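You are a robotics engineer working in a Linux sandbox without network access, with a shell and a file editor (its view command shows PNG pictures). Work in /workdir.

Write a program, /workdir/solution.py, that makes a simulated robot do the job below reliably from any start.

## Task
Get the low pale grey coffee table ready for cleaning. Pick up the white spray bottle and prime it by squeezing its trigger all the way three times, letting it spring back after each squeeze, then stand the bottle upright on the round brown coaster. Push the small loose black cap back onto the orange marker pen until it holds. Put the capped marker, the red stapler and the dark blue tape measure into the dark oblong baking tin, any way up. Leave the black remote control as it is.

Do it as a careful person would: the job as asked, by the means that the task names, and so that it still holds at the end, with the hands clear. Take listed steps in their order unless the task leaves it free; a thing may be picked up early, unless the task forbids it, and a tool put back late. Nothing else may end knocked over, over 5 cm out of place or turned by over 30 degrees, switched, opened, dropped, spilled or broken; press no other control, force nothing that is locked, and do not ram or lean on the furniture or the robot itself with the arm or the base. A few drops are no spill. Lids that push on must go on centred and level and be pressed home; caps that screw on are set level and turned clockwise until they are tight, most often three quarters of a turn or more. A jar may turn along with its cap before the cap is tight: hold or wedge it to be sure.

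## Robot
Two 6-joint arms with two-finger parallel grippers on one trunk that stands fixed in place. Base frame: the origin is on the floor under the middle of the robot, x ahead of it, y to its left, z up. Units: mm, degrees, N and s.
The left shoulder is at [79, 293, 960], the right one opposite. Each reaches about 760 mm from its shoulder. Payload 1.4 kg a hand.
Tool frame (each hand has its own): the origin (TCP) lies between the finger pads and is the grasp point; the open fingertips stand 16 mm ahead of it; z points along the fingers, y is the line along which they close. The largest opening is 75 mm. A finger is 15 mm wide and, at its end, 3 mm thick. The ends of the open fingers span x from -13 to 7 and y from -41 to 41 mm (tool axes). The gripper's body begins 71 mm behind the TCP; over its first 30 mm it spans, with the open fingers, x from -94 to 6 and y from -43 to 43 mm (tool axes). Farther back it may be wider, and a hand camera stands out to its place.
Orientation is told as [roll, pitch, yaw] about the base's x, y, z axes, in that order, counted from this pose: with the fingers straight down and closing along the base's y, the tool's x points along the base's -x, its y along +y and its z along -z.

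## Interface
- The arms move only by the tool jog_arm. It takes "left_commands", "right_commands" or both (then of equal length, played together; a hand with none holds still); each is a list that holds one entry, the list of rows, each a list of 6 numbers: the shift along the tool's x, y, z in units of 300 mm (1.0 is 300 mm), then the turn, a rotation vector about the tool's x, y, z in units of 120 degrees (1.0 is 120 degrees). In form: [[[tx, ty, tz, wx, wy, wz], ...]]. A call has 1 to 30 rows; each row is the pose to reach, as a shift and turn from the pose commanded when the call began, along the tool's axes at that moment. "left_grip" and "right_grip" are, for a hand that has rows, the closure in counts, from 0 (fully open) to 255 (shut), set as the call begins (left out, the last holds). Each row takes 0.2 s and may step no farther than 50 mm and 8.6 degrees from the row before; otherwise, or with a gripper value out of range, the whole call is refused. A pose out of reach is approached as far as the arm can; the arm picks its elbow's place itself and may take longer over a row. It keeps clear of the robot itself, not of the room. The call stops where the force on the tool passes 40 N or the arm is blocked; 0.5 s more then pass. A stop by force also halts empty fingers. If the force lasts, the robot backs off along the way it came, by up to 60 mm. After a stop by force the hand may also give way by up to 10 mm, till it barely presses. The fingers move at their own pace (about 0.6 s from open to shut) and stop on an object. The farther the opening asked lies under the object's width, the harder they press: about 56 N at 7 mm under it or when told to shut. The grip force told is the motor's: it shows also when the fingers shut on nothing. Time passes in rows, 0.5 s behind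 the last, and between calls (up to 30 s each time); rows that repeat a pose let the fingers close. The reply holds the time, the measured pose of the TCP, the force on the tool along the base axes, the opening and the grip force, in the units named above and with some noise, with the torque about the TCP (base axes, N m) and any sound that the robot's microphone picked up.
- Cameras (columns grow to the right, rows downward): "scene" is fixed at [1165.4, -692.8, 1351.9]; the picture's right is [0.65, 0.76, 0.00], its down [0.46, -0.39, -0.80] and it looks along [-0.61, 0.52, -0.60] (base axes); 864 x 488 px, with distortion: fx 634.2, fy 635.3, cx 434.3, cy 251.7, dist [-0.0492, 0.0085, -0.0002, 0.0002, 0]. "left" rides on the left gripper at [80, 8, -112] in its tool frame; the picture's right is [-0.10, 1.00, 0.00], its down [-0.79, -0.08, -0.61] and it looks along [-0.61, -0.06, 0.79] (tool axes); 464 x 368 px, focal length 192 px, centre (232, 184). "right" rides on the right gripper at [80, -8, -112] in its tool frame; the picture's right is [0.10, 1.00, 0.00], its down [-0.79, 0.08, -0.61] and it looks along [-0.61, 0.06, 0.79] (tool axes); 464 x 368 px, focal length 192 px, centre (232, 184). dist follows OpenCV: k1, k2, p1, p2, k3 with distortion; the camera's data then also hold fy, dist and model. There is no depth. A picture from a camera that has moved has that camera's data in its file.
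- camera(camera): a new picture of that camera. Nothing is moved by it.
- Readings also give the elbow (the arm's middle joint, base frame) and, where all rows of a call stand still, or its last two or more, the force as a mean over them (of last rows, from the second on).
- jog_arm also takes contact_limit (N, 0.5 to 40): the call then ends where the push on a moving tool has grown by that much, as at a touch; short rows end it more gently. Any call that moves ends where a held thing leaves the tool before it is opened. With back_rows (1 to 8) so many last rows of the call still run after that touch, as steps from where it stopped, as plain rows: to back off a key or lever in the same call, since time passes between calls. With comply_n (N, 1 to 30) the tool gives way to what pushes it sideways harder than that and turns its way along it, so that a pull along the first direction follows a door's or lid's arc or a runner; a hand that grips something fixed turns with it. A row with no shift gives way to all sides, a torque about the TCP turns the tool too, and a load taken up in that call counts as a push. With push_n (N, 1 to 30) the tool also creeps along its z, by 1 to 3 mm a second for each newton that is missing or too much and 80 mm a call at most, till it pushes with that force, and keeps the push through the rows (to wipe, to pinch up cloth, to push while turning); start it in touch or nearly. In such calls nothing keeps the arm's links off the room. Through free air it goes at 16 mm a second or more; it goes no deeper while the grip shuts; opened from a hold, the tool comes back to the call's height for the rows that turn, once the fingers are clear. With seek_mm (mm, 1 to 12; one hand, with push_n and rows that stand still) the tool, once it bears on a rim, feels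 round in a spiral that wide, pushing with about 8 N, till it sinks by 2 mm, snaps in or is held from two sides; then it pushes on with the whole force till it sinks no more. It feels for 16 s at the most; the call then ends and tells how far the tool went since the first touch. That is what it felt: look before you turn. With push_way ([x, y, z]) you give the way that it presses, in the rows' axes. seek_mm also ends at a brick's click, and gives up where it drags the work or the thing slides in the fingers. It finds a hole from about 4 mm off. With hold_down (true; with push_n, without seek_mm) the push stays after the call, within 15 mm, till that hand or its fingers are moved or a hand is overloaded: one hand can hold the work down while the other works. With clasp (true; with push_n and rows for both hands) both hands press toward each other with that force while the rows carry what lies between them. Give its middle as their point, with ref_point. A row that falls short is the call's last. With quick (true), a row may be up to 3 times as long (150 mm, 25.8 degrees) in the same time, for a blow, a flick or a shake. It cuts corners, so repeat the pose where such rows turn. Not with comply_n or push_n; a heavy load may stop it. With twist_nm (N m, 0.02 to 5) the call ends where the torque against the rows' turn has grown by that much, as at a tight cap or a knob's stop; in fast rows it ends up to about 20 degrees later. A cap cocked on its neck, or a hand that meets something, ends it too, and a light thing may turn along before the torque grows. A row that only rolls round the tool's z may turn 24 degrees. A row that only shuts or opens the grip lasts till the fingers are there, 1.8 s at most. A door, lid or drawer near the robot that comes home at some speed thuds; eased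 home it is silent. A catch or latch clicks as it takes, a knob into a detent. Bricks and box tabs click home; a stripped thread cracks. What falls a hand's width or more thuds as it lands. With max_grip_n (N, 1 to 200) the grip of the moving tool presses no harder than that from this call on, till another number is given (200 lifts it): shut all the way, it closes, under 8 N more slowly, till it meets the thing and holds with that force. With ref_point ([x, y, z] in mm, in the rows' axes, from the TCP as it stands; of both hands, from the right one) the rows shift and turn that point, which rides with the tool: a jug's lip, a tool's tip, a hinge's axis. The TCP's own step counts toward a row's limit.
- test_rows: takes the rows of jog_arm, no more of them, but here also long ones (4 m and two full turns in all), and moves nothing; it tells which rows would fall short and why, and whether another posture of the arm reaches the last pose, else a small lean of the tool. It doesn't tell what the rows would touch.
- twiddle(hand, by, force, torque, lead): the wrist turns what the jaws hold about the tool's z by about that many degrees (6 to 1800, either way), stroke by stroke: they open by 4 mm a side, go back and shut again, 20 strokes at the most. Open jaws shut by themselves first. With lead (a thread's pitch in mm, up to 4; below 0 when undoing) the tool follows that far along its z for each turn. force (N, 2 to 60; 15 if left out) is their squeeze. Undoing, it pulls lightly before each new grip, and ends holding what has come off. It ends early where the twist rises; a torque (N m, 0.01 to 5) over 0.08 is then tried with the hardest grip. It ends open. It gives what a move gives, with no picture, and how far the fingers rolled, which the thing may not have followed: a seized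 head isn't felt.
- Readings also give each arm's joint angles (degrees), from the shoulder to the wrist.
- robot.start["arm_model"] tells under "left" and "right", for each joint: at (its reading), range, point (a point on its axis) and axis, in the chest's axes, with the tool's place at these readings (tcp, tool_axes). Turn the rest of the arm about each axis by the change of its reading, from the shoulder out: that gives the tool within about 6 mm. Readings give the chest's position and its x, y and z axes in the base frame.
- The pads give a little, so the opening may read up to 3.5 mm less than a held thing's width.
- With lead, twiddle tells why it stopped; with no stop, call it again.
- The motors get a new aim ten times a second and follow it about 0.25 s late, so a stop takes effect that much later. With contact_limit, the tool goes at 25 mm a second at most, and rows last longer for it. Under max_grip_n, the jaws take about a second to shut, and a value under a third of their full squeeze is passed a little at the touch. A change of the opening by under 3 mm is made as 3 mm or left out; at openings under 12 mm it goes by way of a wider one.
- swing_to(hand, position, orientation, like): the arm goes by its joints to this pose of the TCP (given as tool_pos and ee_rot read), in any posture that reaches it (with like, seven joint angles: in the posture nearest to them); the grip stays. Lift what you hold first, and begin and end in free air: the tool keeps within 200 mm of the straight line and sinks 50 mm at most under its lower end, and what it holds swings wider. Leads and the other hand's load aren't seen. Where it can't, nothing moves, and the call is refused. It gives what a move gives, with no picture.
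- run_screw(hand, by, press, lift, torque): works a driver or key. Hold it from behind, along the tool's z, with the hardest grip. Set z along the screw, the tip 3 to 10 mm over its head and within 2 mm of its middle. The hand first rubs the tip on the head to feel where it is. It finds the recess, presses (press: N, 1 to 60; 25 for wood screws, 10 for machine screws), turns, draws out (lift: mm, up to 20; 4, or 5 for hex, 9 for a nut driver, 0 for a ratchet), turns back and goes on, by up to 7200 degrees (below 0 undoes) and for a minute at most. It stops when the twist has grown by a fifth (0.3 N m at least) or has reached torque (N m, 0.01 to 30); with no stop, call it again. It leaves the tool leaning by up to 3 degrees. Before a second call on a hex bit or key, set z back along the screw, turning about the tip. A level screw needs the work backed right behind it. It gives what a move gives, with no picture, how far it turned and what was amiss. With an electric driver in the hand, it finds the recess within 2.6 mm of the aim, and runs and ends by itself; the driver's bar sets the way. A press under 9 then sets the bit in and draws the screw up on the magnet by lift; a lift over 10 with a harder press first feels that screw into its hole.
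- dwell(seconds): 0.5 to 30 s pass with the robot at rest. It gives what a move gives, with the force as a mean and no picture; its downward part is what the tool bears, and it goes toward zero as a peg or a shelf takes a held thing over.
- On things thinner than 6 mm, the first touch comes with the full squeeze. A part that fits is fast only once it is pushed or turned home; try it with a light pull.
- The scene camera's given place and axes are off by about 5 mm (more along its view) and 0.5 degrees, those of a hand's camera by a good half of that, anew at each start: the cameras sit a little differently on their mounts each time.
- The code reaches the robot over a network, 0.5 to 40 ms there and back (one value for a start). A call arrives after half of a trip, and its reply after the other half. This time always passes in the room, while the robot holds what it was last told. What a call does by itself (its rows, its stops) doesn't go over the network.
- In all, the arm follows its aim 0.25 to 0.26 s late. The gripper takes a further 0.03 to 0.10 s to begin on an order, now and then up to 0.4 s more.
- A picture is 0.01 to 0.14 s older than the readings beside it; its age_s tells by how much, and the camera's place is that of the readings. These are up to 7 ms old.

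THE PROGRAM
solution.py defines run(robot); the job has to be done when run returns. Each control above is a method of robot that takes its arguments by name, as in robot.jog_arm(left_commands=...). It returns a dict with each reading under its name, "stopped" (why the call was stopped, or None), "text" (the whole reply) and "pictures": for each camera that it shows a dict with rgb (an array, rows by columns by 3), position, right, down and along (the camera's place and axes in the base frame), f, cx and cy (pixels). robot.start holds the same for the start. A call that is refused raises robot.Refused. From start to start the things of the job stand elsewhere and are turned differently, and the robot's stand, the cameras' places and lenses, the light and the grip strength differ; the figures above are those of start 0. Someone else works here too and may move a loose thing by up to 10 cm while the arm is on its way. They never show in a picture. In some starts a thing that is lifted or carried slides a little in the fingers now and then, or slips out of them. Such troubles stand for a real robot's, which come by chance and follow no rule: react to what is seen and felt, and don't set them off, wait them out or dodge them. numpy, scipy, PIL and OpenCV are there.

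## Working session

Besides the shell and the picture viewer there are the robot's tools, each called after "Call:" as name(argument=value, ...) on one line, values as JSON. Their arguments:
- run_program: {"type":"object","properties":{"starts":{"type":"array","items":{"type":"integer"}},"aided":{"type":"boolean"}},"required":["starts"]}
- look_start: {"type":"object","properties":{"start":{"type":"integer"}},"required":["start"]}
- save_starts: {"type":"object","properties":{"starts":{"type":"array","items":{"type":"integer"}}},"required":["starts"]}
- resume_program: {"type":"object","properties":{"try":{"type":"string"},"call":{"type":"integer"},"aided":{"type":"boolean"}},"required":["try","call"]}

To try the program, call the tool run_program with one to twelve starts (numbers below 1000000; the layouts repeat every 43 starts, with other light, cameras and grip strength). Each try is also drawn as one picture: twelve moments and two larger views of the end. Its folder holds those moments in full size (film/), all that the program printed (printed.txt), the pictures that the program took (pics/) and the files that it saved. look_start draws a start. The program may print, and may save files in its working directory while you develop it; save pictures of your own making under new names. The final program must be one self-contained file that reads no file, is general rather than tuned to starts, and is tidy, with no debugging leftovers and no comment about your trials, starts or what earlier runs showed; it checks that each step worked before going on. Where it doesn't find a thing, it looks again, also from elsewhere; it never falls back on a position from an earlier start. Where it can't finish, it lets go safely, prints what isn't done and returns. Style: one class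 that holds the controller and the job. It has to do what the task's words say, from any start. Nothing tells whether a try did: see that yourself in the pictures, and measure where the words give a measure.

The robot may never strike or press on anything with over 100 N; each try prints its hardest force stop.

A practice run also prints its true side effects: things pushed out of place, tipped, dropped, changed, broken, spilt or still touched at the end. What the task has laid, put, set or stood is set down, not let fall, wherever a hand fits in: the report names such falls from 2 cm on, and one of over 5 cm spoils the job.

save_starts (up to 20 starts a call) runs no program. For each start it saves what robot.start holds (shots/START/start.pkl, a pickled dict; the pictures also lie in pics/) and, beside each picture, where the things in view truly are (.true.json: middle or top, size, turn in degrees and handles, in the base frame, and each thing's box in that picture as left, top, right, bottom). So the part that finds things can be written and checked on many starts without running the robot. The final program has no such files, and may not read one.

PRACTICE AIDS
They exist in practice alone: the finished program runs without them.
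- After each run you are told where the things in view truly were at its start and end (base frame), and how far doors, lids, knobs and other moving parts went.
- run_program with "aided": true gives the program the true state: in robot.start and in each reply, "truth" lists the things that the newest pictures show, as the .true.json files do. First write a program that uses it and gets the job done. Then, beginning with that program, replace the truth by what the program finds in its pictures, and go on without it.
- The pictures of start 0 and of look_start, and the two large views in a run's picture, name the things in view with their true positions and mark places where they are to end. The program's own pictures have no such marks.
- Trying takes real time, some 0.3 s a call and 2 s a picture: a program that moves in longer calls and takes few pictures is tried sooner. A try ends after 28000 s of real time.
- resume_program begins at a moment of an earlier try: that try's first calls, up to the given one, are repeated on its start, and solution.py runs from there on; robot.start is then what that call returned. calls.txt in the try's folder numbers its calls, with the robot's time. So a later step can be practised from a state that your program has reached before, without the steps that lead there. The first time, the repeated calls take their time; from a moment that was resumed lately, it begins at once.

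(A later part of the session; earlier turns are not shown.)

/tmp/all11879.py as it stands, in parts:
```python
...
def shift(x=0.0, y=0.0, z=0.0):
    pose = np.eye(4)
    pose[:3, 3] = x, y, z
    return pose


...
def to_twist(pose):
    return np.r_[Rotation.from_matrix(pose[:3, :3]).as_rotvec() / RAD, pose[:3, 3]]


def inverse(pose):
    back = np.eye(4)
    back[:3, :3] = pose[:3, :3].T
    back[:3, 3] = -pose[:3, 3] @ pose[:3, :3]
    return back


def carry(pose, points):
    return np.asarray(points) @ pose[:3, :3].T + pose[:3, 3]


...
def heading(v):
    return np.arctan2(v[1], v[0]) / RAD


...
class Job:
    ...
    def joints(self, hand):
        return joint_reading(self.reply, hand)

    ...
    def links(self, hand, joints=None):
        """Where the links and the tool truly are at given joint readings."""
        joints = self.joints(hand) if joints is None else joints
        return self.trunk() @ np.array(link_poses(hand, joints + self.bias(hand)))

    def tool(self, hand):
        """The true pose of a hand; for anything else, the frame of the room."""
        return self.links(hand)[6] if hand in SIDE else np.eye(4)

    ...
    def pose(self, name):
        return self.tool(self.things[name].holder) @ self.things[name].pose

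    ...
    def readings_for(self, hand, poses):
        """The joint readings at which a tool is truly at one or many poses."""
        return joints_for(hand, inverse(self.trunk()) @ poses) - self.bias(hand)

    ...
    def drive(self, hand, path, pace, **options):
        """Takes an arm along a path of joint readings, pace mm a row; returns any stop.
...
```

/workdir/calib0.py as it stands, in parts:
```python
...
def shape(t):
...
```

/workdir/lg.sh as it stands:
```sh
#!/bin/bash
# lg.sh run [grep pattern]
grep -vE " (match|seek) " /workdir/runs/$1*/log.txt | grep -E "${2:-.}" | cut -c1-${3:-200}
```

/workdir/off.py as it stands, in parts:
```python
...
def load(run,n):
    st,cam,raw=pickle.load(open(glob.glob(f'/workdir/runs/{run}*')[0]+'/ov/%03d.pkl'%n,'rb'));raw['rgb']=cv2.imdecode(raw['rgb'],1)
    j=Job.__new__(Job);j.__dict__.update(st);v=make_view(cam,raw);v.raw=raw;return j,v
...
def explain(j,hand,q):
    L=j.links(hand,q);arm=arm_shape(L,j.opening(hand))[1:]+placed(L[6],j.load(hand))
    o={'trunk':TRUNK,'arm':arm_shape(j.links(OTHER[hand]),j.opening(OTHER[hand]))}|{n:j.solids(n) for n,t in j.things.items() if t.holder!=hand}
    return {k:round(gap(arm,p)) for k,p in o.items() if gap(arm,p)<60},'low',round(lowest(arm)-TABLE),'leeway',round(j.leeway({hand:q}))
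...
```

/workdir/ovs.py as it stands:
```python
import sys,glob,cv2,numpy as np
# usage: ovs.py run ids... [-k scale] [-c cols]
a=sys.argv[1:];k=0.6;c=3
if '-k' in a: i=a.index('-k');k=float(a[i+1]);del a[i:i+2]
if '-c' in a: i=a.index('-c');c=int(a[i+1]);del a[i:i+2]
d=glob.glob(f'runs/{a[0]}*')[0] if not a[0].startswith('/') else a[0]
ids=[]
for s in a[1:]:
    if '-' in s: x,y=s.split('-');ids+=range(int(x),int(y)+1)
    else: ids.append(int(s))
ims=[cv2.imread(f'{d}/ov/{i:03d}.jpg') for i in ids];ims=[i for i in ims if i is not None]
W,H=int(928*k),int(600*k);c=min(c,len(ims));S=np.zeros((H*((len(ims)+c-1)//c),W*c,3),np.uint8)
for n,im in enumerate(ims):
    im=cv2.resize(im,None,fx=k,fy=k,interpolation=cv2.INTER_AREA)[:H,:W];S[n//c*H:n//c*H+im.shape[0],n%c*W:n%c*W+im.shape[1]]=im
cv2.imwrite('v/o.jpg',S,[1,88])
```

Call:
run_program(starts=[0,1,2,3,4,5,6,10,13,17])

```text
start 0: the program ran to its end; ended at 457 s after 405 calls; force stops 0; side effects: loaf tin was pushed out of place; picture: runs/030_start0/film.png
truly, at the start (base frame, mm): spray bottle middle [669.0, 140.0, 587.0], turned -7.0 degrees; spray bottle trigger middle [632.0, 145.0, 677.0], turned to -0.0 degrees (shut 0.0, open 20.0); coaster middle [640.0, 18.0, 455.0], turned -101.0 degrees; marker pen middle [437.0, -119.0, 459.0], turned 107.0 degrees; loaf tin middle [430.0, 41.0, 487.0], turned 0.0 degrees; stapler middle [357.0, -350.0, 468.0], turned 6.0 degrees; tape measure middle [286.0, 206.0, 485.0], turned -143.0 degrees; stapler arm middle [358.0, -350.0, 493.0], turned to -0.0 degrees (shut 0.0, open 9.0); marker cap middle [320.0, -68.0, 467.0], turned 0.0 degrees; remote control middle [695.0, -268.0, 461.0], turned 60.0 degrees; coffee table middle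 [505.0, 182.0, 225.0], turned 0.0 degrees
truly, at the end (base frame, mm): spray bottle middle [656.0, 9.0, 593.0], turned -23.0 degrees; spray bottle trigger middle [622.0, 23.0, 683.0], turned to -0.0 degrees (shut 0.0, open 20.0); coaster middle [641.0, 17.0, 455.0], turned -101.0 degrees; marker pen middle [441.0, 35.0, 463.0], turned 89.0 degrees; loaf tin middle [475.0, 64.0, 487.0], turned -2.0 degrees; stapler middle [445.0, 87.0, 472.0], turned -1.0 degrees; tape measure middle [537.0, 69.0, 489.0], turned 90.0 degrees
truly, parts that move: spray bottle trigger turns from 0 (shut) to 20 (open) degrees: -0 at the start, -0 to 20 on the way, -0 at the end; stapler arm turns from 0 (shut) to 9 (open) degrees: -0 at the start, -0 to 2.6 on the way, -0 at the end
Mishaps: the stapler slipped from the fingers; the arm met something
The job is done.

start 1: the program ran to its end; ended at 347 s after 297 calls; force stops 0; side effects: none; picture: runs/030_start1/film.png
truly, at the start (base frame, mm): spray bottle middle [663.0, 106.0, 587.0], turned 90.0 degrees; spray bottle trigger middle [663.0, 70.0, 677.0], turned to -0.0 degrees (shut 0.0, open 20.0); coaster middle [625.0, -50.0, 455.0], turned 42.0 degrees; marker pen middle [435.0, -101.0, 459.0], turned 107.0 degrees; loaf tin middle [379.0, 117.0, 487.0], turned 179.0 degrees; stapler middle [281.0, -224.0, 468.0], turned -130.0 degrees; tape measure middle [367.0, 331.0, 485.0], turned -54.0 degrees; stapler arm middle [280.0, -225.0, 493.0], turned to -0.0 degrees (shut 0.0, open 9.0); marker cap middle [318.0, -50.0, 467.0], turned 0.0 degrees; coffee table middle [503.0, 200.0, 225.0], turned 0.0 degrees; remote control middle [693.0, -250.0, 461.0], turned 60.0 degrees
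truly, at the end (base frame, mm): spray bottle middle [629.0, -48.0, 593.0], turned 125.0 degrees; spray bottle trigger middle [650.0, -78.0, 683.0], turned to -0.0 degrees (shut 0.0, open 20.0); coaster middle [625.0, -50.0, 455.0], turned 42.0 degrees; marker pen middle [354.0, 139.0, 463.0], turned 89.0 degrees; loaf tin middle [379.0, 117.0, 487.0], turned 179.0 degrees; stapler middle [355.0, 100.0, 472.0], turned 179.0 degrees; tape measure middle [459.0, 111.0, 489.0], turned -91.0 degrees
truly, parts that move: spray bottle trigger turns from 0 (shut) to 20 (open) degrees: -0 at the start, -0 to 20 on the way, -0 at the end; stapler arm turns from 0 (shut) to 9 (open) degrees: -0 at the start, -0 to -0 on the way, -0 at the end
Mishaps: the stapler has been moved
The job is done.

start 2: the program ran to its end; ended at 350 s after 307 calls; force stops 0; side effects: none; picture: runs/030_start2/film.png
truly, at the start (base frame, mm): spray bottle middle [596.0, 307.0, 587.0], turned -153.0 degrees; spray bottle trigger middle [629.0, 324.0, 677.0], turned to -0.0 degrees (shut 0.0, open 20.0); coaster middle [579.0, 104.0, 455.0], turned 100.0 degrees; marker pen middle [387.0, 43.0, 459.0], turned 107.0 degrees; loaf tin middle [368.0, 201.0, 487.0], turned 176.0 degrees; stapler middle [414.0, -63.0, 468.0], turned -145.0 degrees; tape measure middle [434.0, 334.0, 485.0], turned 52.0 degrees; stapler arm middle [413.0, -64.0, 493.0], turned to -0.0 degrees (shut 0.0, open 9.0); marker cap middle [270.0, 94.0, 467.0], turned 0.0 degrees; coffee table middle [455.0, 344.0, 225.0], turned 0.0 degrees; remote control middle [645.0, -106.0, 461.0], turned 60.0 degrees
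truly, at the end (base frame, mm): spray bottle middle [578.0, 103.0, 593.0], turned 163.0 degrees; spray bottle trigger middle [613.0, 92.0, 683.0], turned to -0.0 degrees (shut 0.0, open 20.0); coaster middle [579.0, 104.0, 455.0], turned 100.0 degrees; marker pen middle [402.0, 210.0, 463.0], turned -94.0 degrees; loaf tin middle [368.0, 199.0, 487.0], turned 176.0 degrees; stapler middle [392.0, 181.0, 472.0], turned 177.0 degrees; tape measure middle [291.0, 195.0, 489.0], turned -93.0 degrees; coffee table middle [455.0, 344.0, 225.0], turned 0.0 degrees; stapler arm middle [390.0, 181.0, 497.0], turned to -0.0 degrees (shut 0.0, open 9.0)
truly, parts that move: spray bottle trigger turns from 0 (shut) to 20 (open) degrees: -0 at the start, -0 to 20 on the way, -0 at the end; stapler arm turns from 0 (shut) to 9 (open) degrees: -0 at the start, -0 to 0.5 on the way, -0 at the end
The job is done.

start 3: the program ran to its end; ended at 503 s after 425 calls; force stops 0; side effects: none; picture: runs/030_start3/film.png
truly, at the start (base frame, mm): spray bottle middle [262.0, -67.0, 587.0], turned 24.0 degrees; spray bottle trigger middle [228.0, -82.0, 677.0], turned to -0.0 degrees (shut 0.0, open 20.0); coaster middle [315.0, 50.0, 455.0], turned -173.0 degrees; marker pen middle [479.0, 101.0, 459.0], turned -73.0 degrees; loaf tin middle [526.0, -116.0, 487.0], turned -84.0 degrees; stapler middle [647.0, 227.0, 468.0], turned -102.0 degrees; tape measure middle [403.0, -305.0, 485.0], turned 81.0 degrees; coffee table middle [411.0, -200.0, 225.0], turned 180.0 degrees; marker cap middle [596.0, 50.0, 467.0], turned 180.0 degrees; remote control middle [221.0, 250.0, 461.0], turned -120.0 degrees; stapler arm middle [647.0, 225.0, 493.0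], turned to -0.0 degrees (shut 0.0, open 9.0)
truly, at the end (base frame, mm): spray bottle middle [318.0, 48.0, 593.0], turned -1.0 degrees; spray bottle trigger middle [281.0, 49.0, 683.0], turned to -0.0 degrees (shut 0.0, open 20.0); coaster middle [315.0, 50.0, 455.0], turned -173.0 degrees; marker pen middle [553.0, -140.0, 463.0], turned -175.0 degrees; loaf tin middle [522.0, -117.0, 487.0], turned -83.0 degrees; stapler middle [656.0, 323.0, 468.0], turned -104.0 degrees; tape measure middle [505.0, -43.0, 489.0], turned 16.0 degrees
truly, parts that move: spray bottle trigger turns from 0 (shut) to 20 (open) degrees: -0 at the start, -0 to 20 on the way, -0 at the end; stapler arm turns from 0 (shut) to 9 (open) degrees: -0 at the start, -0 to -0 on the way, -0 at the end
Mishaps: the stapler has been moved; no way to get hold of the stapler
Not done: put the stapler in the tin

start 4: the program ran to its end; ended at 403 s after 342 calls; force stops 0; side effects: none; picture: runs/030_start4/film.png
truly, at the start (base frame, mm): spray bottle middle [699.0, 135.0, 587.0], turned 83.0 degrees; spray bottle trigger middle [694.0, 98.0, 677.0], turned to -0.0 degrees (shut 0.0, open 20.0); coaster middle [635.0, -84.0, 455.0], turned 158.0 degrees; marker pen middle [437.0, -85.0, 459.0], turned 108.0 degrees; loaf tin middle [418.0, 147.0, 487.0], turned -174.0 degrees; stapler middle [474.0, -182.0, 468.0], turned -165.0 degrees; tape measure middle [394.0, 288.0, 485.0], turned 132.0 degrees; stapler arm middle [473.0, -182.0, 493.0], turned to -0.0 degrees (shut 0.0, open 9.0); marker cap middle [320.0, -34.0, 467.0], turned 0.0 degrees; coffee table middle [505.0, 216.0, 225.0], turned 0.0 degrees; remote control middle [695.0, -234.0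, 461.0], turned 60.0 degrees
truly, at the end (base frame, mm): spray bottle middle [639.0, -87.0, 593.0], turned 20.0 degrees; spray bottle trigger middle [604.0, -99.0, 683.0], turned to -0.0 degrees (shut 0.0, open 20.0); coaster middle [635.0, -84.0, 455.0], turned 158.0 degrees; marker pen middle [442.0, 128.0, 463.0], turned 97.0 degrees; loaf tin middle [418.0, 147.0, 487.0], turned -174.0 degrees; stapler middle [441.0, 168.0, 472.0], turned -176.0 degrees; tape measure middle [343.0, 135.0, 489.0], turned 96.0 degrees
truly, parts that move: spray bottle trigger turns from 0 (shut) to 20 (open) degrees: -0 at the start, -0 to 20 on the way, -0 at the end; stapler arm turns from 0 (shut) to 9 (open) degrees: -0 at the start, -0 to -0 on the way, -0 at the end
The job is done.

start 5: the program ran to its end; ended at 379 s after 329 calls; force stops 0; side effects: none; picture: runs/030_start5/film.png
truly, at the start (base frame, mm): spray bottle middle [520.0, -4.0, 587.0], turned -70.0 degrees; spray bottle trigger middle [508.0, 31.0, 677.0], turned to -0.0 degrees (shut 0.0, open 20.0); coaster middle [511.0, -157.0, 455.0], turned -49.0 degrees; marker pen middle [348.0, -151.0, 459.0], turned 107.0 degrees; loaf tin middle [318.0, 40.0, 487.0], turned -91.0 degrees; stapler middle [279.0, -274.0, 468.0], turned 96.0 degrees; tape measure middle [325.0, 207.0, 485.0], turned 161.0 degrees; stapler arm middle [279.0, -273.0, 493.0], turned to -0.0 degrees (shut 0.0, open 9.0); coffee table middle [416.0, 150.0, 225.0], turned 0.0 degrees; marker cap middle [231.0, -100.0, 467.0], turned 0.0 degrees
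truly, at the end (base frame, mm): spray bottle middle [514.0, -168.0, 593.0], turned -46.0 degrees; spray bottle trigger middle [489.0, -141.0, 683.0], turned to -0.0 degrees (shut 0.0, open 20.0); coaster middle [511.0, -157.0, 455.0], turned -49.0 degrees; marker pen middle [330.0, 47.0, 463.0], turned 1.0 degrees; loaf tin middle [318.0, 41.0, 487.0], turned -91.0 degrees; stapler middle [295.0, 60.0, 472.0], turned 89.0 degrees; tape measure middle [320.0, -40.0, 489.0], turned 179.0 degrees
truly, parts that move: spray bottle trigger turns from 0 (shut) to 20 (open) degrees: -0 at the start, -0 to 20 on the way, -0 at the end; stapler arm turns from 0 (shut) to 9 (open) degrees: -0 at the start, -0 to -0 on the way, -0 at the end
Mishaps: the tin was not where it had been; the hand has no room; the arm can't follow its path; the pen has no cap on
Not done: cap the pen; put the marker in the tin

start 6: the program ran to its end; ended at 423 s after 356 calls; force stops 0; side effects: none; picture: runs/030_start6/film.png
truly, at the start (base frame, mm): spray bottle middle [685.0, 166.0, 587.0], turned 59.0 degrees; spray bottle trigger middle [666.0, 135.0, 677.0], turned to -0.0 degrees (shut 0.0, open 20.0); coaster middle [622.0, -32.0, 455.0], turned -72.0 degrees; marker pen middle [437.0, -57.0, 459.0], turned 107.0 degrees; loaf tin middle [421.0, 215.0, 487.0], turned 161.0 degrees; stapler middle [275.0, -228.0, 468.0], turned 70.0 degrees; tape measure middle [345.0, 390.0, 485.0], turned 12.0 degrees; marker cap middle [320.0, -6.0, 467.0], turned 0.0 degrees; stapler arm middle [275.0, -227.0, 493.0], turned to -0.0 degrees (shut 0.0, open 9.0); coffee table middle [505.0, 244.0, 225.0], turned 0.0 degrees
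truly, at the end (base frame, mm): spray bottle middle [622.0, -31.0, 593.0], turned -64.0 degrees; spray bottle trigger middle [606.0, 2.0, 683.0], turned to -0.0 degrees (shut 0.0, open 20.0); coaster middle [622.0, -32.0, 455.0], turned -72.0 degrees; marker pen middle [405.0, 202.0, 463.0], turned -108.0 degrees; loaf tin middle [422.0, 215.0, 487.0], turned 162.0 degrees; stapler middle [408.0, 231.0, 472.0], turned -19.0 degrees; tape measure middle [499.0, 187.0, 489.0], turned -110.0 degrees; stapler arm middle [409.0, 230.0, 497.0], turned to -0.0 degrees (shut 0.0, open 9.0)
truly, parts that move: spray bottle trigger turns from 0 (shut) to 20 (open) degrees: -0 at the start, -0 to 20 on the way, -0 at the end; stapler arm turns from 0 (shut) to 9 (open) degrees: -0 at the start, -0 to -0 on the way, -0 at the end
Mishaps: the arm met something
The job is done.

start 10: the program ran to its end; ended at 390 s after 346 calls; force stops 0; side effects: none; picture: runs/030_start10/film.png
truly, at the start (base frame, mm): spray bottle middle [567.0, 146.0, 587.0], turned 56.0 degrees; spray bottle trigger middle [546.0, 115.0, 677.0], turned to -0.0 degrees (shut 0.0, open 20.0); coaster middle [651.0, -26.0, 455.0], turned 26.0 degrees; marker pen middle [387.0, -79.0, 459.0], turned 107.0 degrees; loaf tin middle [358.0, 156.0, 487.0], turned -73.0 degrees; stapler middle [342.0, -325.0, 468.0], turned 84.0 degrees; tape measure middle [345.0, 351.0, 485.0], turned -22.0 degrees; coffee table middle [455.0, 222.0, 225.0], turned 0.0 degrees; marker cap middle [270.0, -28.0, 467.0], turned 0.0 degrees; stapler arm middle [342.0, -324.0, 493.0], turned to -0.0 degrees (shut 0.0, open 9.0); remote control middle [645.0, -228.0, 461.0], turned 60.0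 degrees
truly, at the end (base frame, mm): spray bottle middle [649.0, -25.0, 593.0], turned 2.0 degrees; spray bottle trigger middle [613.0, -26.0, 683.0], turned to -0.0 degrees (shut 0.0, open 20.0); coaster middle [651.0, -26.0, 455.0], turned 26.0 degrees; loaf tin middle [358.0, 156.0, 487.0], turned -73.0 degrees; stapler middle [352.0, 127.0, 472.0], turned -74.0 degrees; tape measure middle [332.0, 227.0, 489.0], turned 16.0 degrees
truly, parts that move: spray bottle trigger turns from 0 (shut) to 20 (open) degrees: -0 at the start, -0 to 20 on the way, -0 at the end; stapler arm turns from 0 (shut) to 9 (open) degrees: -0 at the start, -0 to -0 on the way, -0 at the end
Mishaps: the pen doesn't show in front of the cap
The job is done.

start 13: the program ran to its end; ended at 443 s after 401 calls; force stops 0; side effects: none; picture: runs/030_start13/film.png
truly, at the start (base frame, mm): spray bottle middle [303.0, -130.0, 587.0], turned -32.0 degrees; spray bottle trigger middle [272.0, -110.0, 677.0], turned to -0.0 degrees (shut 0.0, open 20.0); coaster middle [283.0, 118.0, 455.0], turned 99.0 degrees; marker pen middle [485.0, 101.0, 459.0], turned -73.0 degrees; loaf tin middle [528.0, -77.0, 487.0], turned 6.0 degrees; stapler middle [552.0, 264.0, 468.0], turned 6.0 degrees; tape measure middle [498.0, -317.0, 485.0], turned 67.0 degrees; stapler arm middle [553.0, 264.0, 493.0], turned to -0.0 degrees (shut 0.0, open 9.0); marker cap middle [602.0, 50.0, 467.0], turned 180.0 degrees; remote control middle [227.0, 250.0, 461.0], turned -120.0 degrees; coffee table middle [417.0, -200.0, 225.0], turned 180.0 degrees
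truly, at the end (base frame, mm): spray bottle middle [276.0, 114.0, 593.0], turned 121.0 degrees; spray bottle trigger middle [295.0, 82.0, 683.0], turned to -0.0 degrees (shut 0.0, open 20.0); coaster middle [283.0, 118.0, 455.0], turned 99.0 degrees; marker pen middle [554.0, -92.0, 463.0], turned -89.0 degrees; loaf tin middle [528.0, -77.0, 487.0], turned 6.0 degrees; stapler middle [554.0, -60.0, 472.0], turned 6.0 degrees; tape measure middle [451.0, -79.0, 489.0], turned 94.0 degrees
truly, parts that move: spray bottle trigger turns from 0 (shut) to 20 (open) degrees: -0 at the start, -0 to 20 on the way, -0 at the end; stapler arm turns from 0 (shut) to 9 (open) degrees: -0 at the start, -0 to 0.2 on the way, -0 at the end
Mishaps: the arm can't follow its path
The job is done.

start 17: the program ran to its end; ended at 494 s after 456 calls; force stops 0; side effects: none; picture: runs/030_start17/film.png
truly, at the start (base frame, mm): spray bottle middle [653.0, 64.0, 587.0], turned -174.0 degrees; spray bottle trigger middle [690.0, 68.0, 677.0], turned to -0.0 degrees (shut 0.0, open 20.0); coaster middle [729.0, -156.0, 455.0], turned -101.0 degrees; marker pen middle [538.0, -151.0, 459.0], turned 107.0 degrees; loaf tin middle [429.0, 8.0, 487.0], turned -180.0 degrees; stapler middle [562.0, -287.0, 468.0], turned -176.0 degrees; tape measure middle [377.0, 124.0, 485.0], turned 164.0 degrees; marker cap middle [421.0, -100.0, 467.0], turned 0.0 degrees; stapler arm middle [561.0, -287.0, 493.0], turned to -0.0 degrees (shut 0.0, open 9.0); coffee table middle [606.0, 150.0, 225.0], turned 0.0 degrees
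truly, at the end (base frame, mm): spray bottle middle [728.0, -158.0, 593.0], turned 167.0 degrees; spray bottle trigger middle [764.0, -166.0, 683.0], turned to -0.0 degrees (shut 0.0, open 20.0); coaster middle [729.0, -156.0, 455.0], turned -101.0 degrees; marker pen middle [415.0, -15.0, 463.0], turned -87.0 degrees; loaf tin middle [429.0, 8.0, 487.0], turned -179.0 degrees; stapler middle [408.0, 22.0, 472.0], turned 180.0 degrees; tape measure middle [511.0, 0.0, 489.0], turned 92.0 degrees
truly, parts that move: spray bottle trigger turns from 0 (shut) to 20 (open) degrees: -0 at the start, -0 to 20 on the way, -0 at the end; stapler arm turns from 0 (shut) to 9 (open) degrees: -0 at the start, -0 to -0 on the way, -0 at the end
Mishaps: the pen sits badly in the fingers; the stapler slipped from the fingers
The job is done.
```

```bash
cd /workdir; ./lg.sh 030_start0 "TROUBLE|CHECK|SOUND|STOP|take |lay |PIC|seek|glide|corners|ready|relay" 170 | awk '$1>255' | head -90
```

```text
 257.3 PIC 46 scene
 257.3 PIC 47 right
 260.3 glide right 0.7 0.3
 262.2 lay marker right off [ 0.12  0.56 -0.01  1.16  0.76  1.57]
 266.7 glide right 0.7 0.3
 266.7 PIC 48 right
 266.7 CHECKPOINT putstapler call 222
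 266.7 corners [[6.3, inf], [2.5, inf], [inf, 2.5], [2.4, 2.5]]
 266.7 ready stapler 2.49
 273.7 PIC 49 right
 275.6 glide right 1.7 0.5
 275.6 PIC 50 right
 277.4 glide right 2.2 0.7
 278.5 glide right 0.9 0.4
 280.3 take stapler right off [-0.02 -0.4  -0.06  0.05  0.37  0.71] grip [  0. 160.   0.   0.   0.  44.]
 283.7 STOP stopped in row 7 (right hand): the held thing left the tool; the commanded pose is now the measured one []
 283.7 TROUBLE the stapler slipped from the fingers [('<lambda>', 2247), ('stow', 2170), ('fetch', 1730), ('take', 1623), ('glide', 1161), ('line', 1155), ('drive', 1142)
 285.3 PIC 51 scene
 287.5 PIC 52 scene
 287.5 corners [[6.3, inf], [2.5, inf], [inf, 2.5], [2.4, 2.5]]
 287.5 ready stapler 2.49
 294.0 PIC 53 right
 295.9 glide right 2.1 0.5
 295.9 PIC 54 right
 297.6 glide right 1.8 0.3
 298.8 glide right 1.0 0.0
 300.6 take stapler right off [-0.01  0.05  0.15  0.11  0.3   0.53] grip [  0. 160.   0.   0.   0.  44.]
 304.2 glide right 0.5 0.3
 304.2 PIC 55 right
 310.3 PIC 56 scene
 310.3 PIC 57 right
 313.4 glide right 12.4 0.8
 314.8 glide right 11.1 0.7
 316.1 glide right 8.6 0.7
 317.5 STOP stopped in row 3 (right hand): the held thing left the tool; the commanded pose is now the measured one []
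 317.5 TROUBLE the stapler slipped from the fingers [('<lambda>', 2247), ('stow', 2174), ('lay', 1643), ('glide', 1161), ('line', 1155), ('drive', 1142), ('send', 1121), 
 319.7 PIC 58 scene
 321.9 PIC 59 scene
 332.5 PIC 60 left
 335.0 PIC 61 scene
 338.6 PIC 62 left
 341.2 PIC 63 left
 344.6 PIC 64 left
 348.5 PIC 65 left
 350.8 PIC 66 left
 352.9 PIC 67 left
 355.3 PIC 68 scene
 358.9 PIC 69 left
 361.4 PIC 70 left
 364.9 PIC 71 left
 368.1 PIC 72 left
 370.1 PIC 73 left
 372.1 PIC 74 left
 374.6 PIC 75 left
 378.5 PIC 76 scene
 384.5 PIC 77 right
 386.7 PIC 78 right
 390.6 PIC 79 right
 392.6 PIC 80 right
 394.8 PIC 81 right
 397.5 PIC 82 right
 401.4 PIC 83 scene
 401.4 CHECKPOINT puttape call 351
 401.4 corners [[inf], [inf], [3.3], [3.3]]
 401.4 ready tape 2.93
 407.7 PIC 84 left
 409.6 glide left 3.7 0.4
 411.0 glide left 0.9 0.3
 411.0 PIC 85 left
 413.0 glide left 0.9 0.1
 414.8 take tape left off [ 0.16 -0.25  0.04 -0.06 -0.97  0.88] grip [-177.    0.   31.  -14.    0.   44.]
 417.9 glide left 2.0 0.1
 417.9 PIC 86 left
 426.6 PIC 87 scene
 426.6 PIC 88 left
 430.1 STOP stopped in row 10 (left hand): the arm was blocked (forearm on something outside); the commanded pose is now the measured one []
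 430.1 glide left 51.4 6.1
 430.1 TROUBLE the arm met something [('<lambda>', 2248), ('stow', 2174), ('lay', 1643), ('glide', 1167)]
 433.1 PIC 89 scene
 433.1 corners [[inf], [inf], [4.5], [4.5]]
 436.1 PIC 90 scene
 436.1 PIC 91 left
 439.2 glide left 7.9 1.4
 440.6 glide left 6.4 1.3
 441.9 glide left 4.9 0.6
 443.5 glide left 2.5 0.8
 445.3 lay tape left off [-0.34 -0.15  0.15 -2.35  4.54 -1.5 ]
 450.1 glide left 5.4 0.9
 450.1 PIC 92 left
 450.1 CHECKPOINT leavebottle call 399
```

View /workdir/runs/030_start0/film.png

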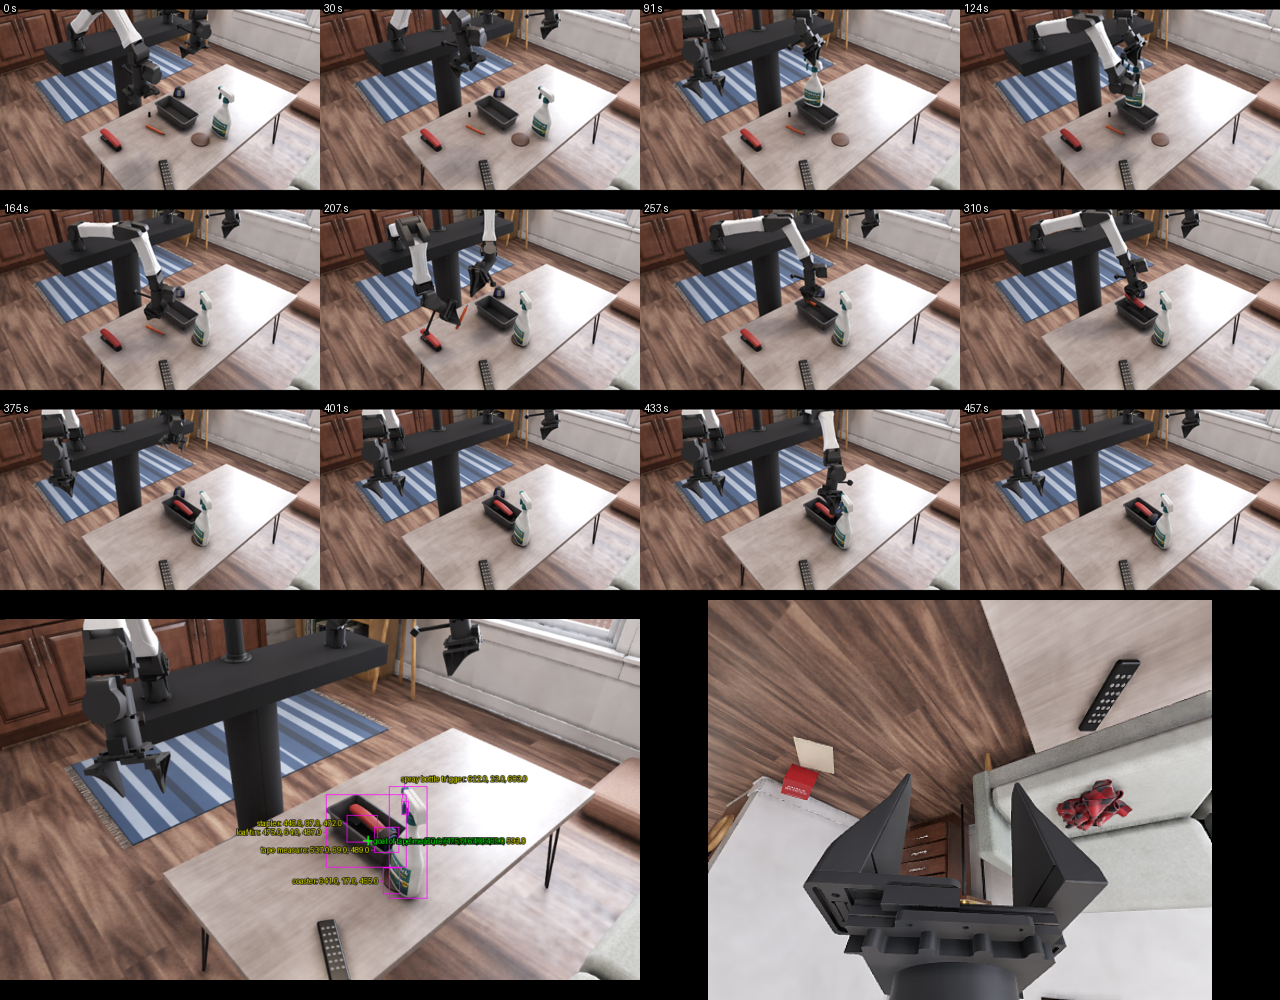

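```bash
cd /workdir; python ovs.py 030_start0 47 56 57 58 83 87 88 89 90 -k 0.62 -c 3; grep -E "match .* tin" runs/030_start0/log.txt | awk '$1>250 && ($3=="scene" || $1>400 || $1<315)' | cut -c1-60 | tr '\n' ';'
```

```text
 257.3 match scene tin (0.95, 0.86, 0.0); 257.3 match right tin (0.91, 0.69, 4.1); 266.7 match right tin (0.35, 0.57, 3.2); 266.7 match right tin (0.29, 0.53, 0.1); 273.7 match right tin (0.81, 0.42, 0.3); 275.6 match right tin (0.68, 0.34, 0.1); 275.6 match right tin (0.67, 0.33, 0.0); 285.3 match scene tin (0.98, 0.79, 0.1); 287.5 match scene tin (0.98, 0.79, 0.1); 294.0 match right tin (0.84, 0.43, 0.0); 295.9 match right tin (0.68, 0.34, 0.0); 295.9 match right tin (0.68, 0.34, 0.0); 304.2 match right tin (0.6, 0.28, 0.0); 304.2 match right tin (0.59, 0.27, 0.1); 310.3 match scene tin (0.98, 0.52, 0.0); 310.3 match right tin (0.94, 0.37, 2.0); 319.7 match scene tin (0.07, 0.57, 0.0); 319.7 match scene tin (0.07, 0.57, 0.0); 321.9 match scene tin (0.07, 0.57, 0.0); 321.9 match scene tin (0.07, 0.57, 0.0); 335.0 match scene tin (0.06, 0.64, 0.0); 335.0 match scene tin (0.06, 0.64, 0.0); 355.3 match scene tin (0.66, 0.47, 0.8); 355.3 match scene tin (0.66, 0.47, 0.7); 378.5 match scene tin (0.75, 0.46, 0.3); 401.4 match scene tin (0.95, 0.46, 0.3); 407.7 match left tin (0.94, 0.41, 1.6); 411.0 match left tin (0.9, 0.23, 1.3); 411.0 match left tin (0.9, 0.22, 0.7); 417.9 match left tin (1.0, 0.14, 0.6); 417.9 match left tin (1.0, 0.14, 0.6); 426.6 match scene tin (1.0, 0.27, 0.3); 426.6 match scene tin (1.0, 0.27, 0.3); 426.6 match left tin (0.98, 0.49, 0.3); 433.1 match scene tin (0.19, 0.38, 0.1); 433.1 match scene tin (0.19, 0.38, 0.1); 436.1 match scene tin (0.25, 0.27, 0.0); 436.1 match scene tin (0.25, 0.27, 0.0); 436.1 match left tin (0.47, 0.41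, 1.8); 436.1 match left tin (0.13, 0.5, 0.1); 450.1 match left tin (0.41, 0.41, 1.0); 456.9 match scene tin (0.19, 0.53, 0.1); 456.9 match scene tin (0.21, 0.53, 0.1);
```

View /workdir/v/o.jpg

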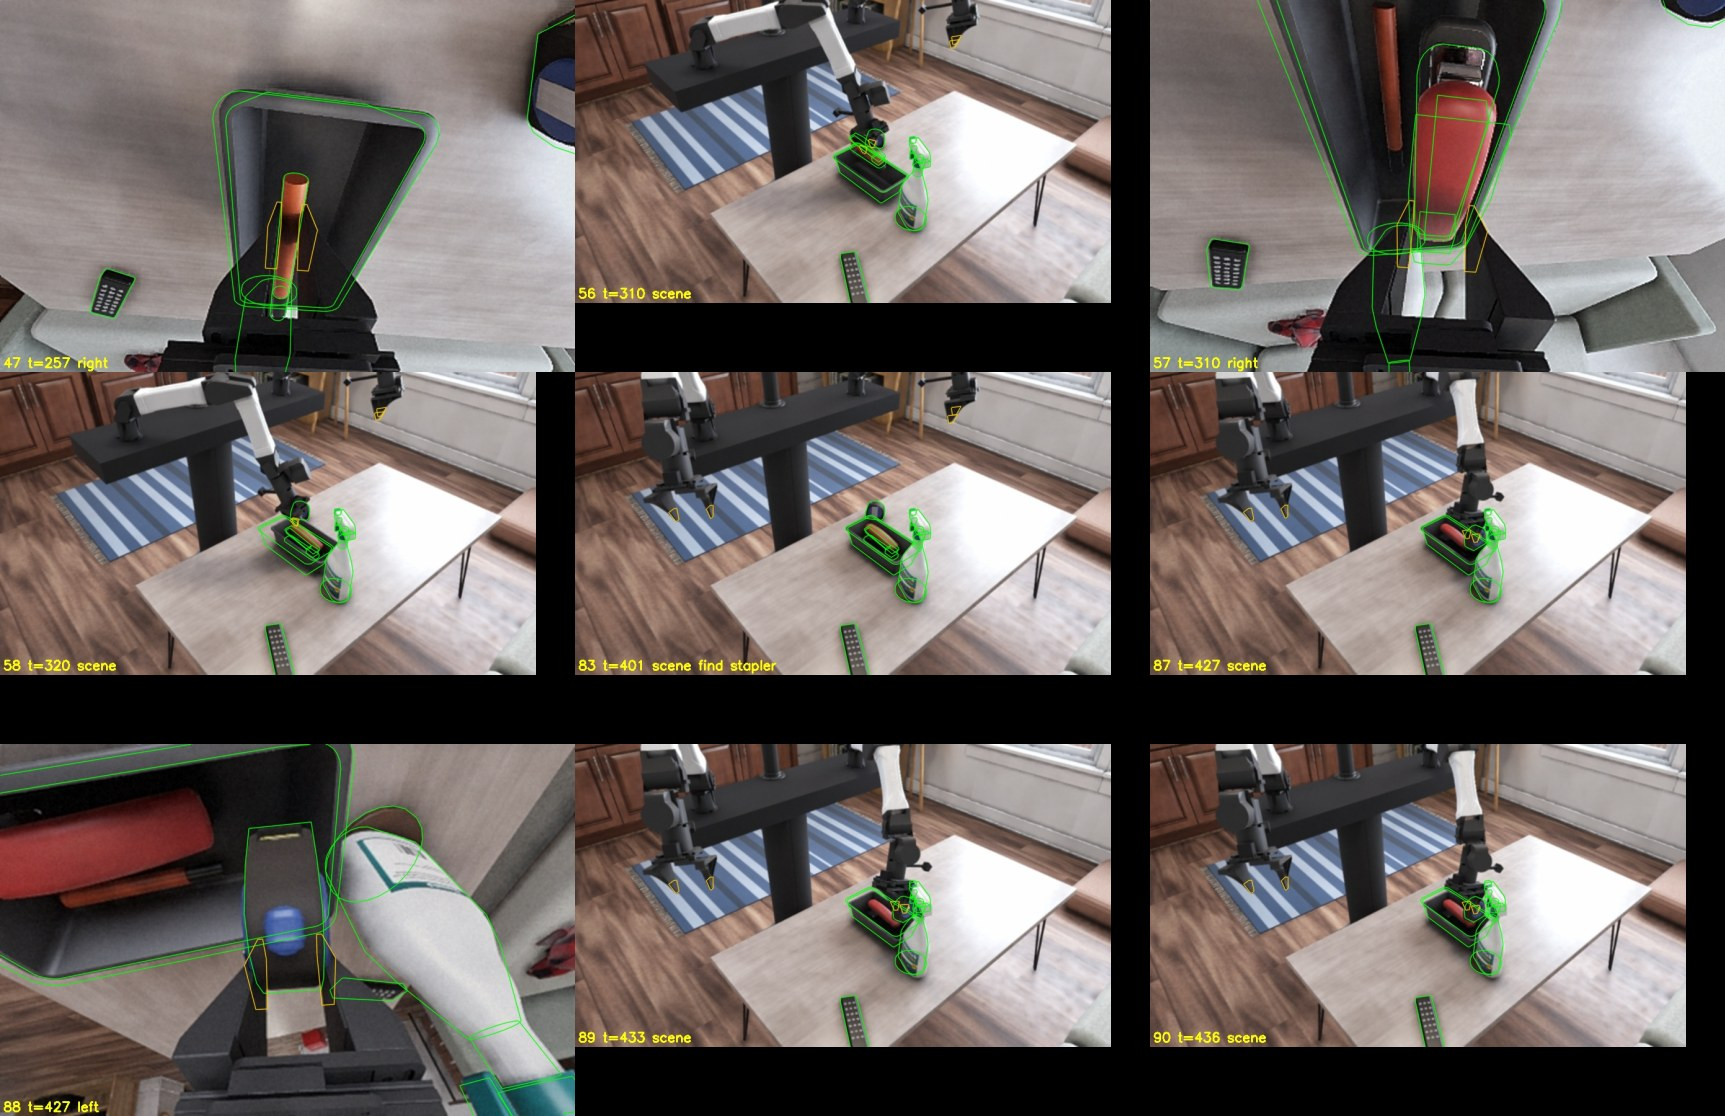

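```bash
cd /workdir; cat > t_x.py <<'EOF'
from off import *
import json
D=[json.loads(l) for l in open('runs/030_start0/drive.txt')]
for pic,t0,t1 in ((57,310.2,318),(88,426,432),(91,436,446)):
    j,v=load('030_start0',pic);h=v.camera;name=j.arms[h].held
    T=inverse(j.pose('tin'))
    print(pic,name,'in tin',to_twist(T@j.pose(name)).round(),'held',to_twist(inverse(j.things[name].pose)).round(),'tin',j.pose('tin')[:3,3].round(),'bottle',j.pose('bottle')[:3,3].round(),round(heading(j.pose('bottle')[:2,0])), 'joints',j.joints(h).round())
    for d in D:
        if t0<d[-1]<t1 and d[0]==h:
            goal,got=(j.links(h,np.array(q))[6] for q in (d[3],d[5]))
            print('  ',d[-1],'goal',carry(T,goal[:3,3]).round(),'got',carry(T,got[:3,3]).round(),(np.array(d[5])-d[3]).round(1),explain(j,h,np.array(d[3])))
    for dz in (0,20,40,60,73):
        q=j.readings_for(h,shift(z=-dz)@j.tool(h));print('    down',dz,explain(j,h,q))
EOF
timeout 100 python t_x.py; grep -E "^ *(310.3|426.6|304.2|417.9) match .*(stapler|tape|bottle)" runs/030_start0/log.txt; sed -n '/^ARM/,/^def /p;/^FINGER/,/^$/p' src/c_shapes.py src/b_arm.py | head -50
```

```text
57 stapler in tin [   1.  -15. -179.   27.  -15.   89.] held [ -0. 160.  -0.  -0.   0.  45.] tin [425.  44. 453.] bottle [637.  24. 458.] -23 joints [46. 77. 77.  6.  8. 40.]
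   310.3 goal [ 24.  -9. 134.] got [ 27.  -8. 133.] [ 0.   0.1  0.1  0.3 -0.2  0. ] ({'tin': 23}, 'low', 88, 'leeway', 60)
   313.4 goal [22. -9. 62.] got [ 20. -11.  74.] [ 0.2 -1.5 -0.4  2.7  0.2  0.2] ({'tin': 10}, 'low', 16, 'leeway', 60)
   314.8 goal [23. -9. 62.] got [ 21. -11.  73.] [ 0.1 -1.5 -0.2  2.3  0.2  0.2] ({'tin': 10}, 'low', 16, 'leeway', 60)
   316.1 goal [23. -9. 62.] got [ 22. -13.  69.] [ 0.2 -1.   0.1  0.6 -0.4 -0.2] ({'tin': 10}, 'low', 16, 'leeway', 60)
    down 0 ({'tin': 21}, 'low', 86, 'leeway', 60)
    down 20 ({'tin': 16}, 'low', 66, 'leeway', 60)
    down 40 ({'tin': 12}, 'low', 46, 'leeway', 60)
    down 60 ({'tin': 8}, 'low', 26, 'leeway', 60)
    down 73 ({'tin': 5}, 'low', 13, 'leeway', 60)
88 tape in tin [ -8.   8. -89. -84.  -0.  88.] held [-178.   -1.   28.  -15.    0.   45.] tin [452.  77. 453.] bottle [637.  25. 458.] -23 joints [-28.  80.  68.  10.  13.  59.]
   426.6 goal [-75.  15. 133.] got [-77.  15. 133.] [ 0.2 -0.1  0.2 -0.7  0.3 -0.2] ({'bottle': 24, 'tin': 25}, 'low', 87, 'leeway', 60)
    down 0 ({'bottle': 25, 'tin': 25}, 'low', 87, 'leeway', 60)
    down 20 ({'bottle': 6, 'tin': 19}, 'low', 67, 'leeway', 60)
    down 40 ({'bottle': -6, 'coaster': 53, 'tin': 15}, 'low', 47, 'leeway', 60)
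    down 60 ({'bottle': 0, 'coaster': 41, 'tin': 11}, 'low', 27, 'leeway', 60)
    down 73 ({'bottle': 4, 'coaster': 41, 'tin': 8}, 'low', 14, 'leeway', 60)
91 tape in tin [ -8.   8. -90. -83.   0.  90.] held [-178.   -1.   28.  -15.    0.   45.] tin [452.  77. 453.] bottle [637.  25. 458.] -23 joints [-29.  80.  68.  11.  13.  59.]
   436.1 goal [-76.  16. 134.] got [-75.  16. 135.] [-0.1 -0.2  0.1  0.3 -0.1  0.1] ({'bottle': 25, 'tin': 25}, 'low', 88, 'leeway', 60)
   439.2 goal [-75.  15.  60.] got [-82.  18.  64.] [ 0.1 -0.2 -0.3 -0.8 -0.1  0.3] ({'bottle': 4, 'coaster': 43, 'tin': 10}, 'low', 14, 'leeway', 60)
   440.6 goal [-75.  15.  60.] got [-81.  17.  62.] [ 0.   0.1 -0.4 -1.  -0.1  0.2] ({'bottle': 4, 'coaster': 43, 'tin': 9}, 'low', 14, 'leeway', 60)
   441.9 goal [-75.  15.  60.] got [-79.  16.  63.] [ 0.  -0.2 -0.3 -0.1 -0.1  0.1] ({'bottle': 4, 'coaster': 43, 'tin': 9}, 'low', 14, 'leeway', 60)
   443.5 goal [-75.  15.  60.] got [-78.  16.  60.] [ 0.   0.   0.2 -1.  -0.   0.1] ({'bottle': 4, 'coaster': 43, 'tin': 9}, 'low', 14, 'leeway', 60)
   445.3 goal [-75.  15.  44.] got [-79.  17.  51.] [ 0.1 -1.   0.3  0.3 -0.   0.1] ({'bottle': 7, 'coaster': 43, 'tin': 6}, 'low', -2, 'leeway', 60)
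    down 0 ({'bottle': 26, 'tin': 26}, 'low', 89, 'leeway', 60)
    down 20 ({'bottle': 7, 'tin': 20}, 'low', 69, 'leeway', 60)
    down 40 ({'bottle': -7, 'coaster': 54, 'tin': 16}, 'low', 49, 'leeway', 60)
    down 60 ({'bottle': -1, 'coaster': 42, 'tin': 12}, 'low', 29, 'leeway', 60)
    down 73 ({'bottle': 3, 'coaster': 42, 'tin': 9}, 'low', 16, 'leeway', 60)
 304.2 match right bottle None
 304.2 match right stapler (0.29, 0.8, 6.5)
 304.2 match right tape None
 304.2 match right bottle None
 304.2 match right stapler (0.25, 0.83, 5.4)
 304.2 match right tape None
 310.3 match scene bottle (1.0, 0.45, 0.0)
 310.3 match scene stapler None
 310.3 match scene tape (1.0, 0.23, 0.0)
 310.3 match scene stapler None
 310.3 match scene tape (1.0, 0.23, 0.0)
 310.3 match right bottle None
 310.3 match right stapler (0.25, 0.79, 0.1)
 310.3 match right tape None
 310.3 match right bottle None
 310.3 match right stapler (0.26, 0.79, 0.1)
 310.3 match right tape None
 417.9 match left bottle None
 417.9 match left tape (0.82, 0.76, 0.6)
 417.9 match left bottle None
 426.6 match scene bottle (0.93, 0.28, 0.0)
 426.6 match scene tape None
 426.6 match scene bottle (0.93, 0.28, 0.0)
 426.6 match scene tape None
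 426.6 match left bottle None
 426.6 match left tape (1.0, 0.1, 0.2)
 426.6 match left bottle None
 426.6 match left tape (1.0, 0.1, 0.2)
ARM = {1: [solid(None, box((-42, 42), (-50, 50), (30, 305)))],
       2: [solid(None, box((-95, 0), (-42, 42), (0, 60)), box((-92, -28), (-38, 38), (275,)))],
       3: [solid(None, box((-90, 32), (-36, 36), (20, 106)))],
       6: [solid(None, ring(-190, 31, x=-44), ring(-101, 31, x=-44)),
           solid(None, box((-94, 6), (-43, 43), (-101, -63))),
           solid(None, box((-14, 80), (-14, 14), (-130, -116))),
           solid(None, slab(22, (72, -117), (88, -104), (107, -127), (92, -141)))]}
FINGER_LEVELS = [(16, -7, 7, 3), (-10, -25, 7.5, 7), (-38, -46, 8, 15.5), (-53, -72, 8, 21),
FINGER_LEVELS = [(16, -7, 7, 3), (-10, -25, 7.5, 7), (-38, -46, 8, 15.5), (-53, -72, 8, 21),
                 (-71, -94, 8, 24)]
                 (-71, -94, 8, 24)]
FINGER_RINGS = [box((back, front), (0, thick), (z,)) for z, back, front, thick in FINGER_LEVELS]
FINGER_RINGS = [box((back, front), (0, thick), (z,)) for z, back, front, thick in FINGER_LEVELS]
FINGER = [solid("dark", *FINGER_RINGS[:2]), solid(None, *FINGER_RINGS[1:3]),
FINGER = [solid("dark", *FINGER_RINGS[:2]), solid(None, *FINGER_RINGS[1:3]),
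          solid(None, *FINGER_RINGS[2:])]
          solid(None, *FINGER_RINGS[2:])]
MIRROR = np.diag([1.0, -1, 1, 1])
MIRROR = np.diag([1.0, -1, 1, 1])



def fingers(opening):
FINGERS_DOWN = turn(Y, 180)
```

```bash
cd /workdir; python ovs.py 030_start0 55 57 -k 1.0 -c 2; python -c "
import cv2
a=cv2.imread('v/o.jpg');import glob
f=sorted(glob.glob('runs/030_start0/film/*'));print(f)
b=[cv2.resize(cv2.imread(x)[80:330,330:660],None,fx=2.8,fy=2.8,interpolation=cv2.INTER_CUBIC) for x in (f[7],f[10])]
import numpy as np
b=np.hstack(b);b=cv2.resize(b,(a.shape[1],int(b.shape[0]*a.shape[1]/b.shape[1])));cv2.imwrite('v/o.jpg',np.vstack([a,b]))"
```

```text
['runs/030_start0/film/00_0s.png', 'runs/030_start0/film/01_30s.png', 'runs/030_start0/film/02_91s.png', 'runs/030_start0/film/03_124s.png', 'runs/030_start0/film/04_164s.png', 'runs/030_start0/film/05_207s.png', 'runs/030_start0/film/06_257s.png', 'runs/030_start0/film/07_310s.png', 'runs/030_start0/film/08_375s.png', 'runs/030_start0/film/09_401s.png', 'runs/030_start0/film/10_433s.png', 'runs/030_start0/film/11_457s.png']
```

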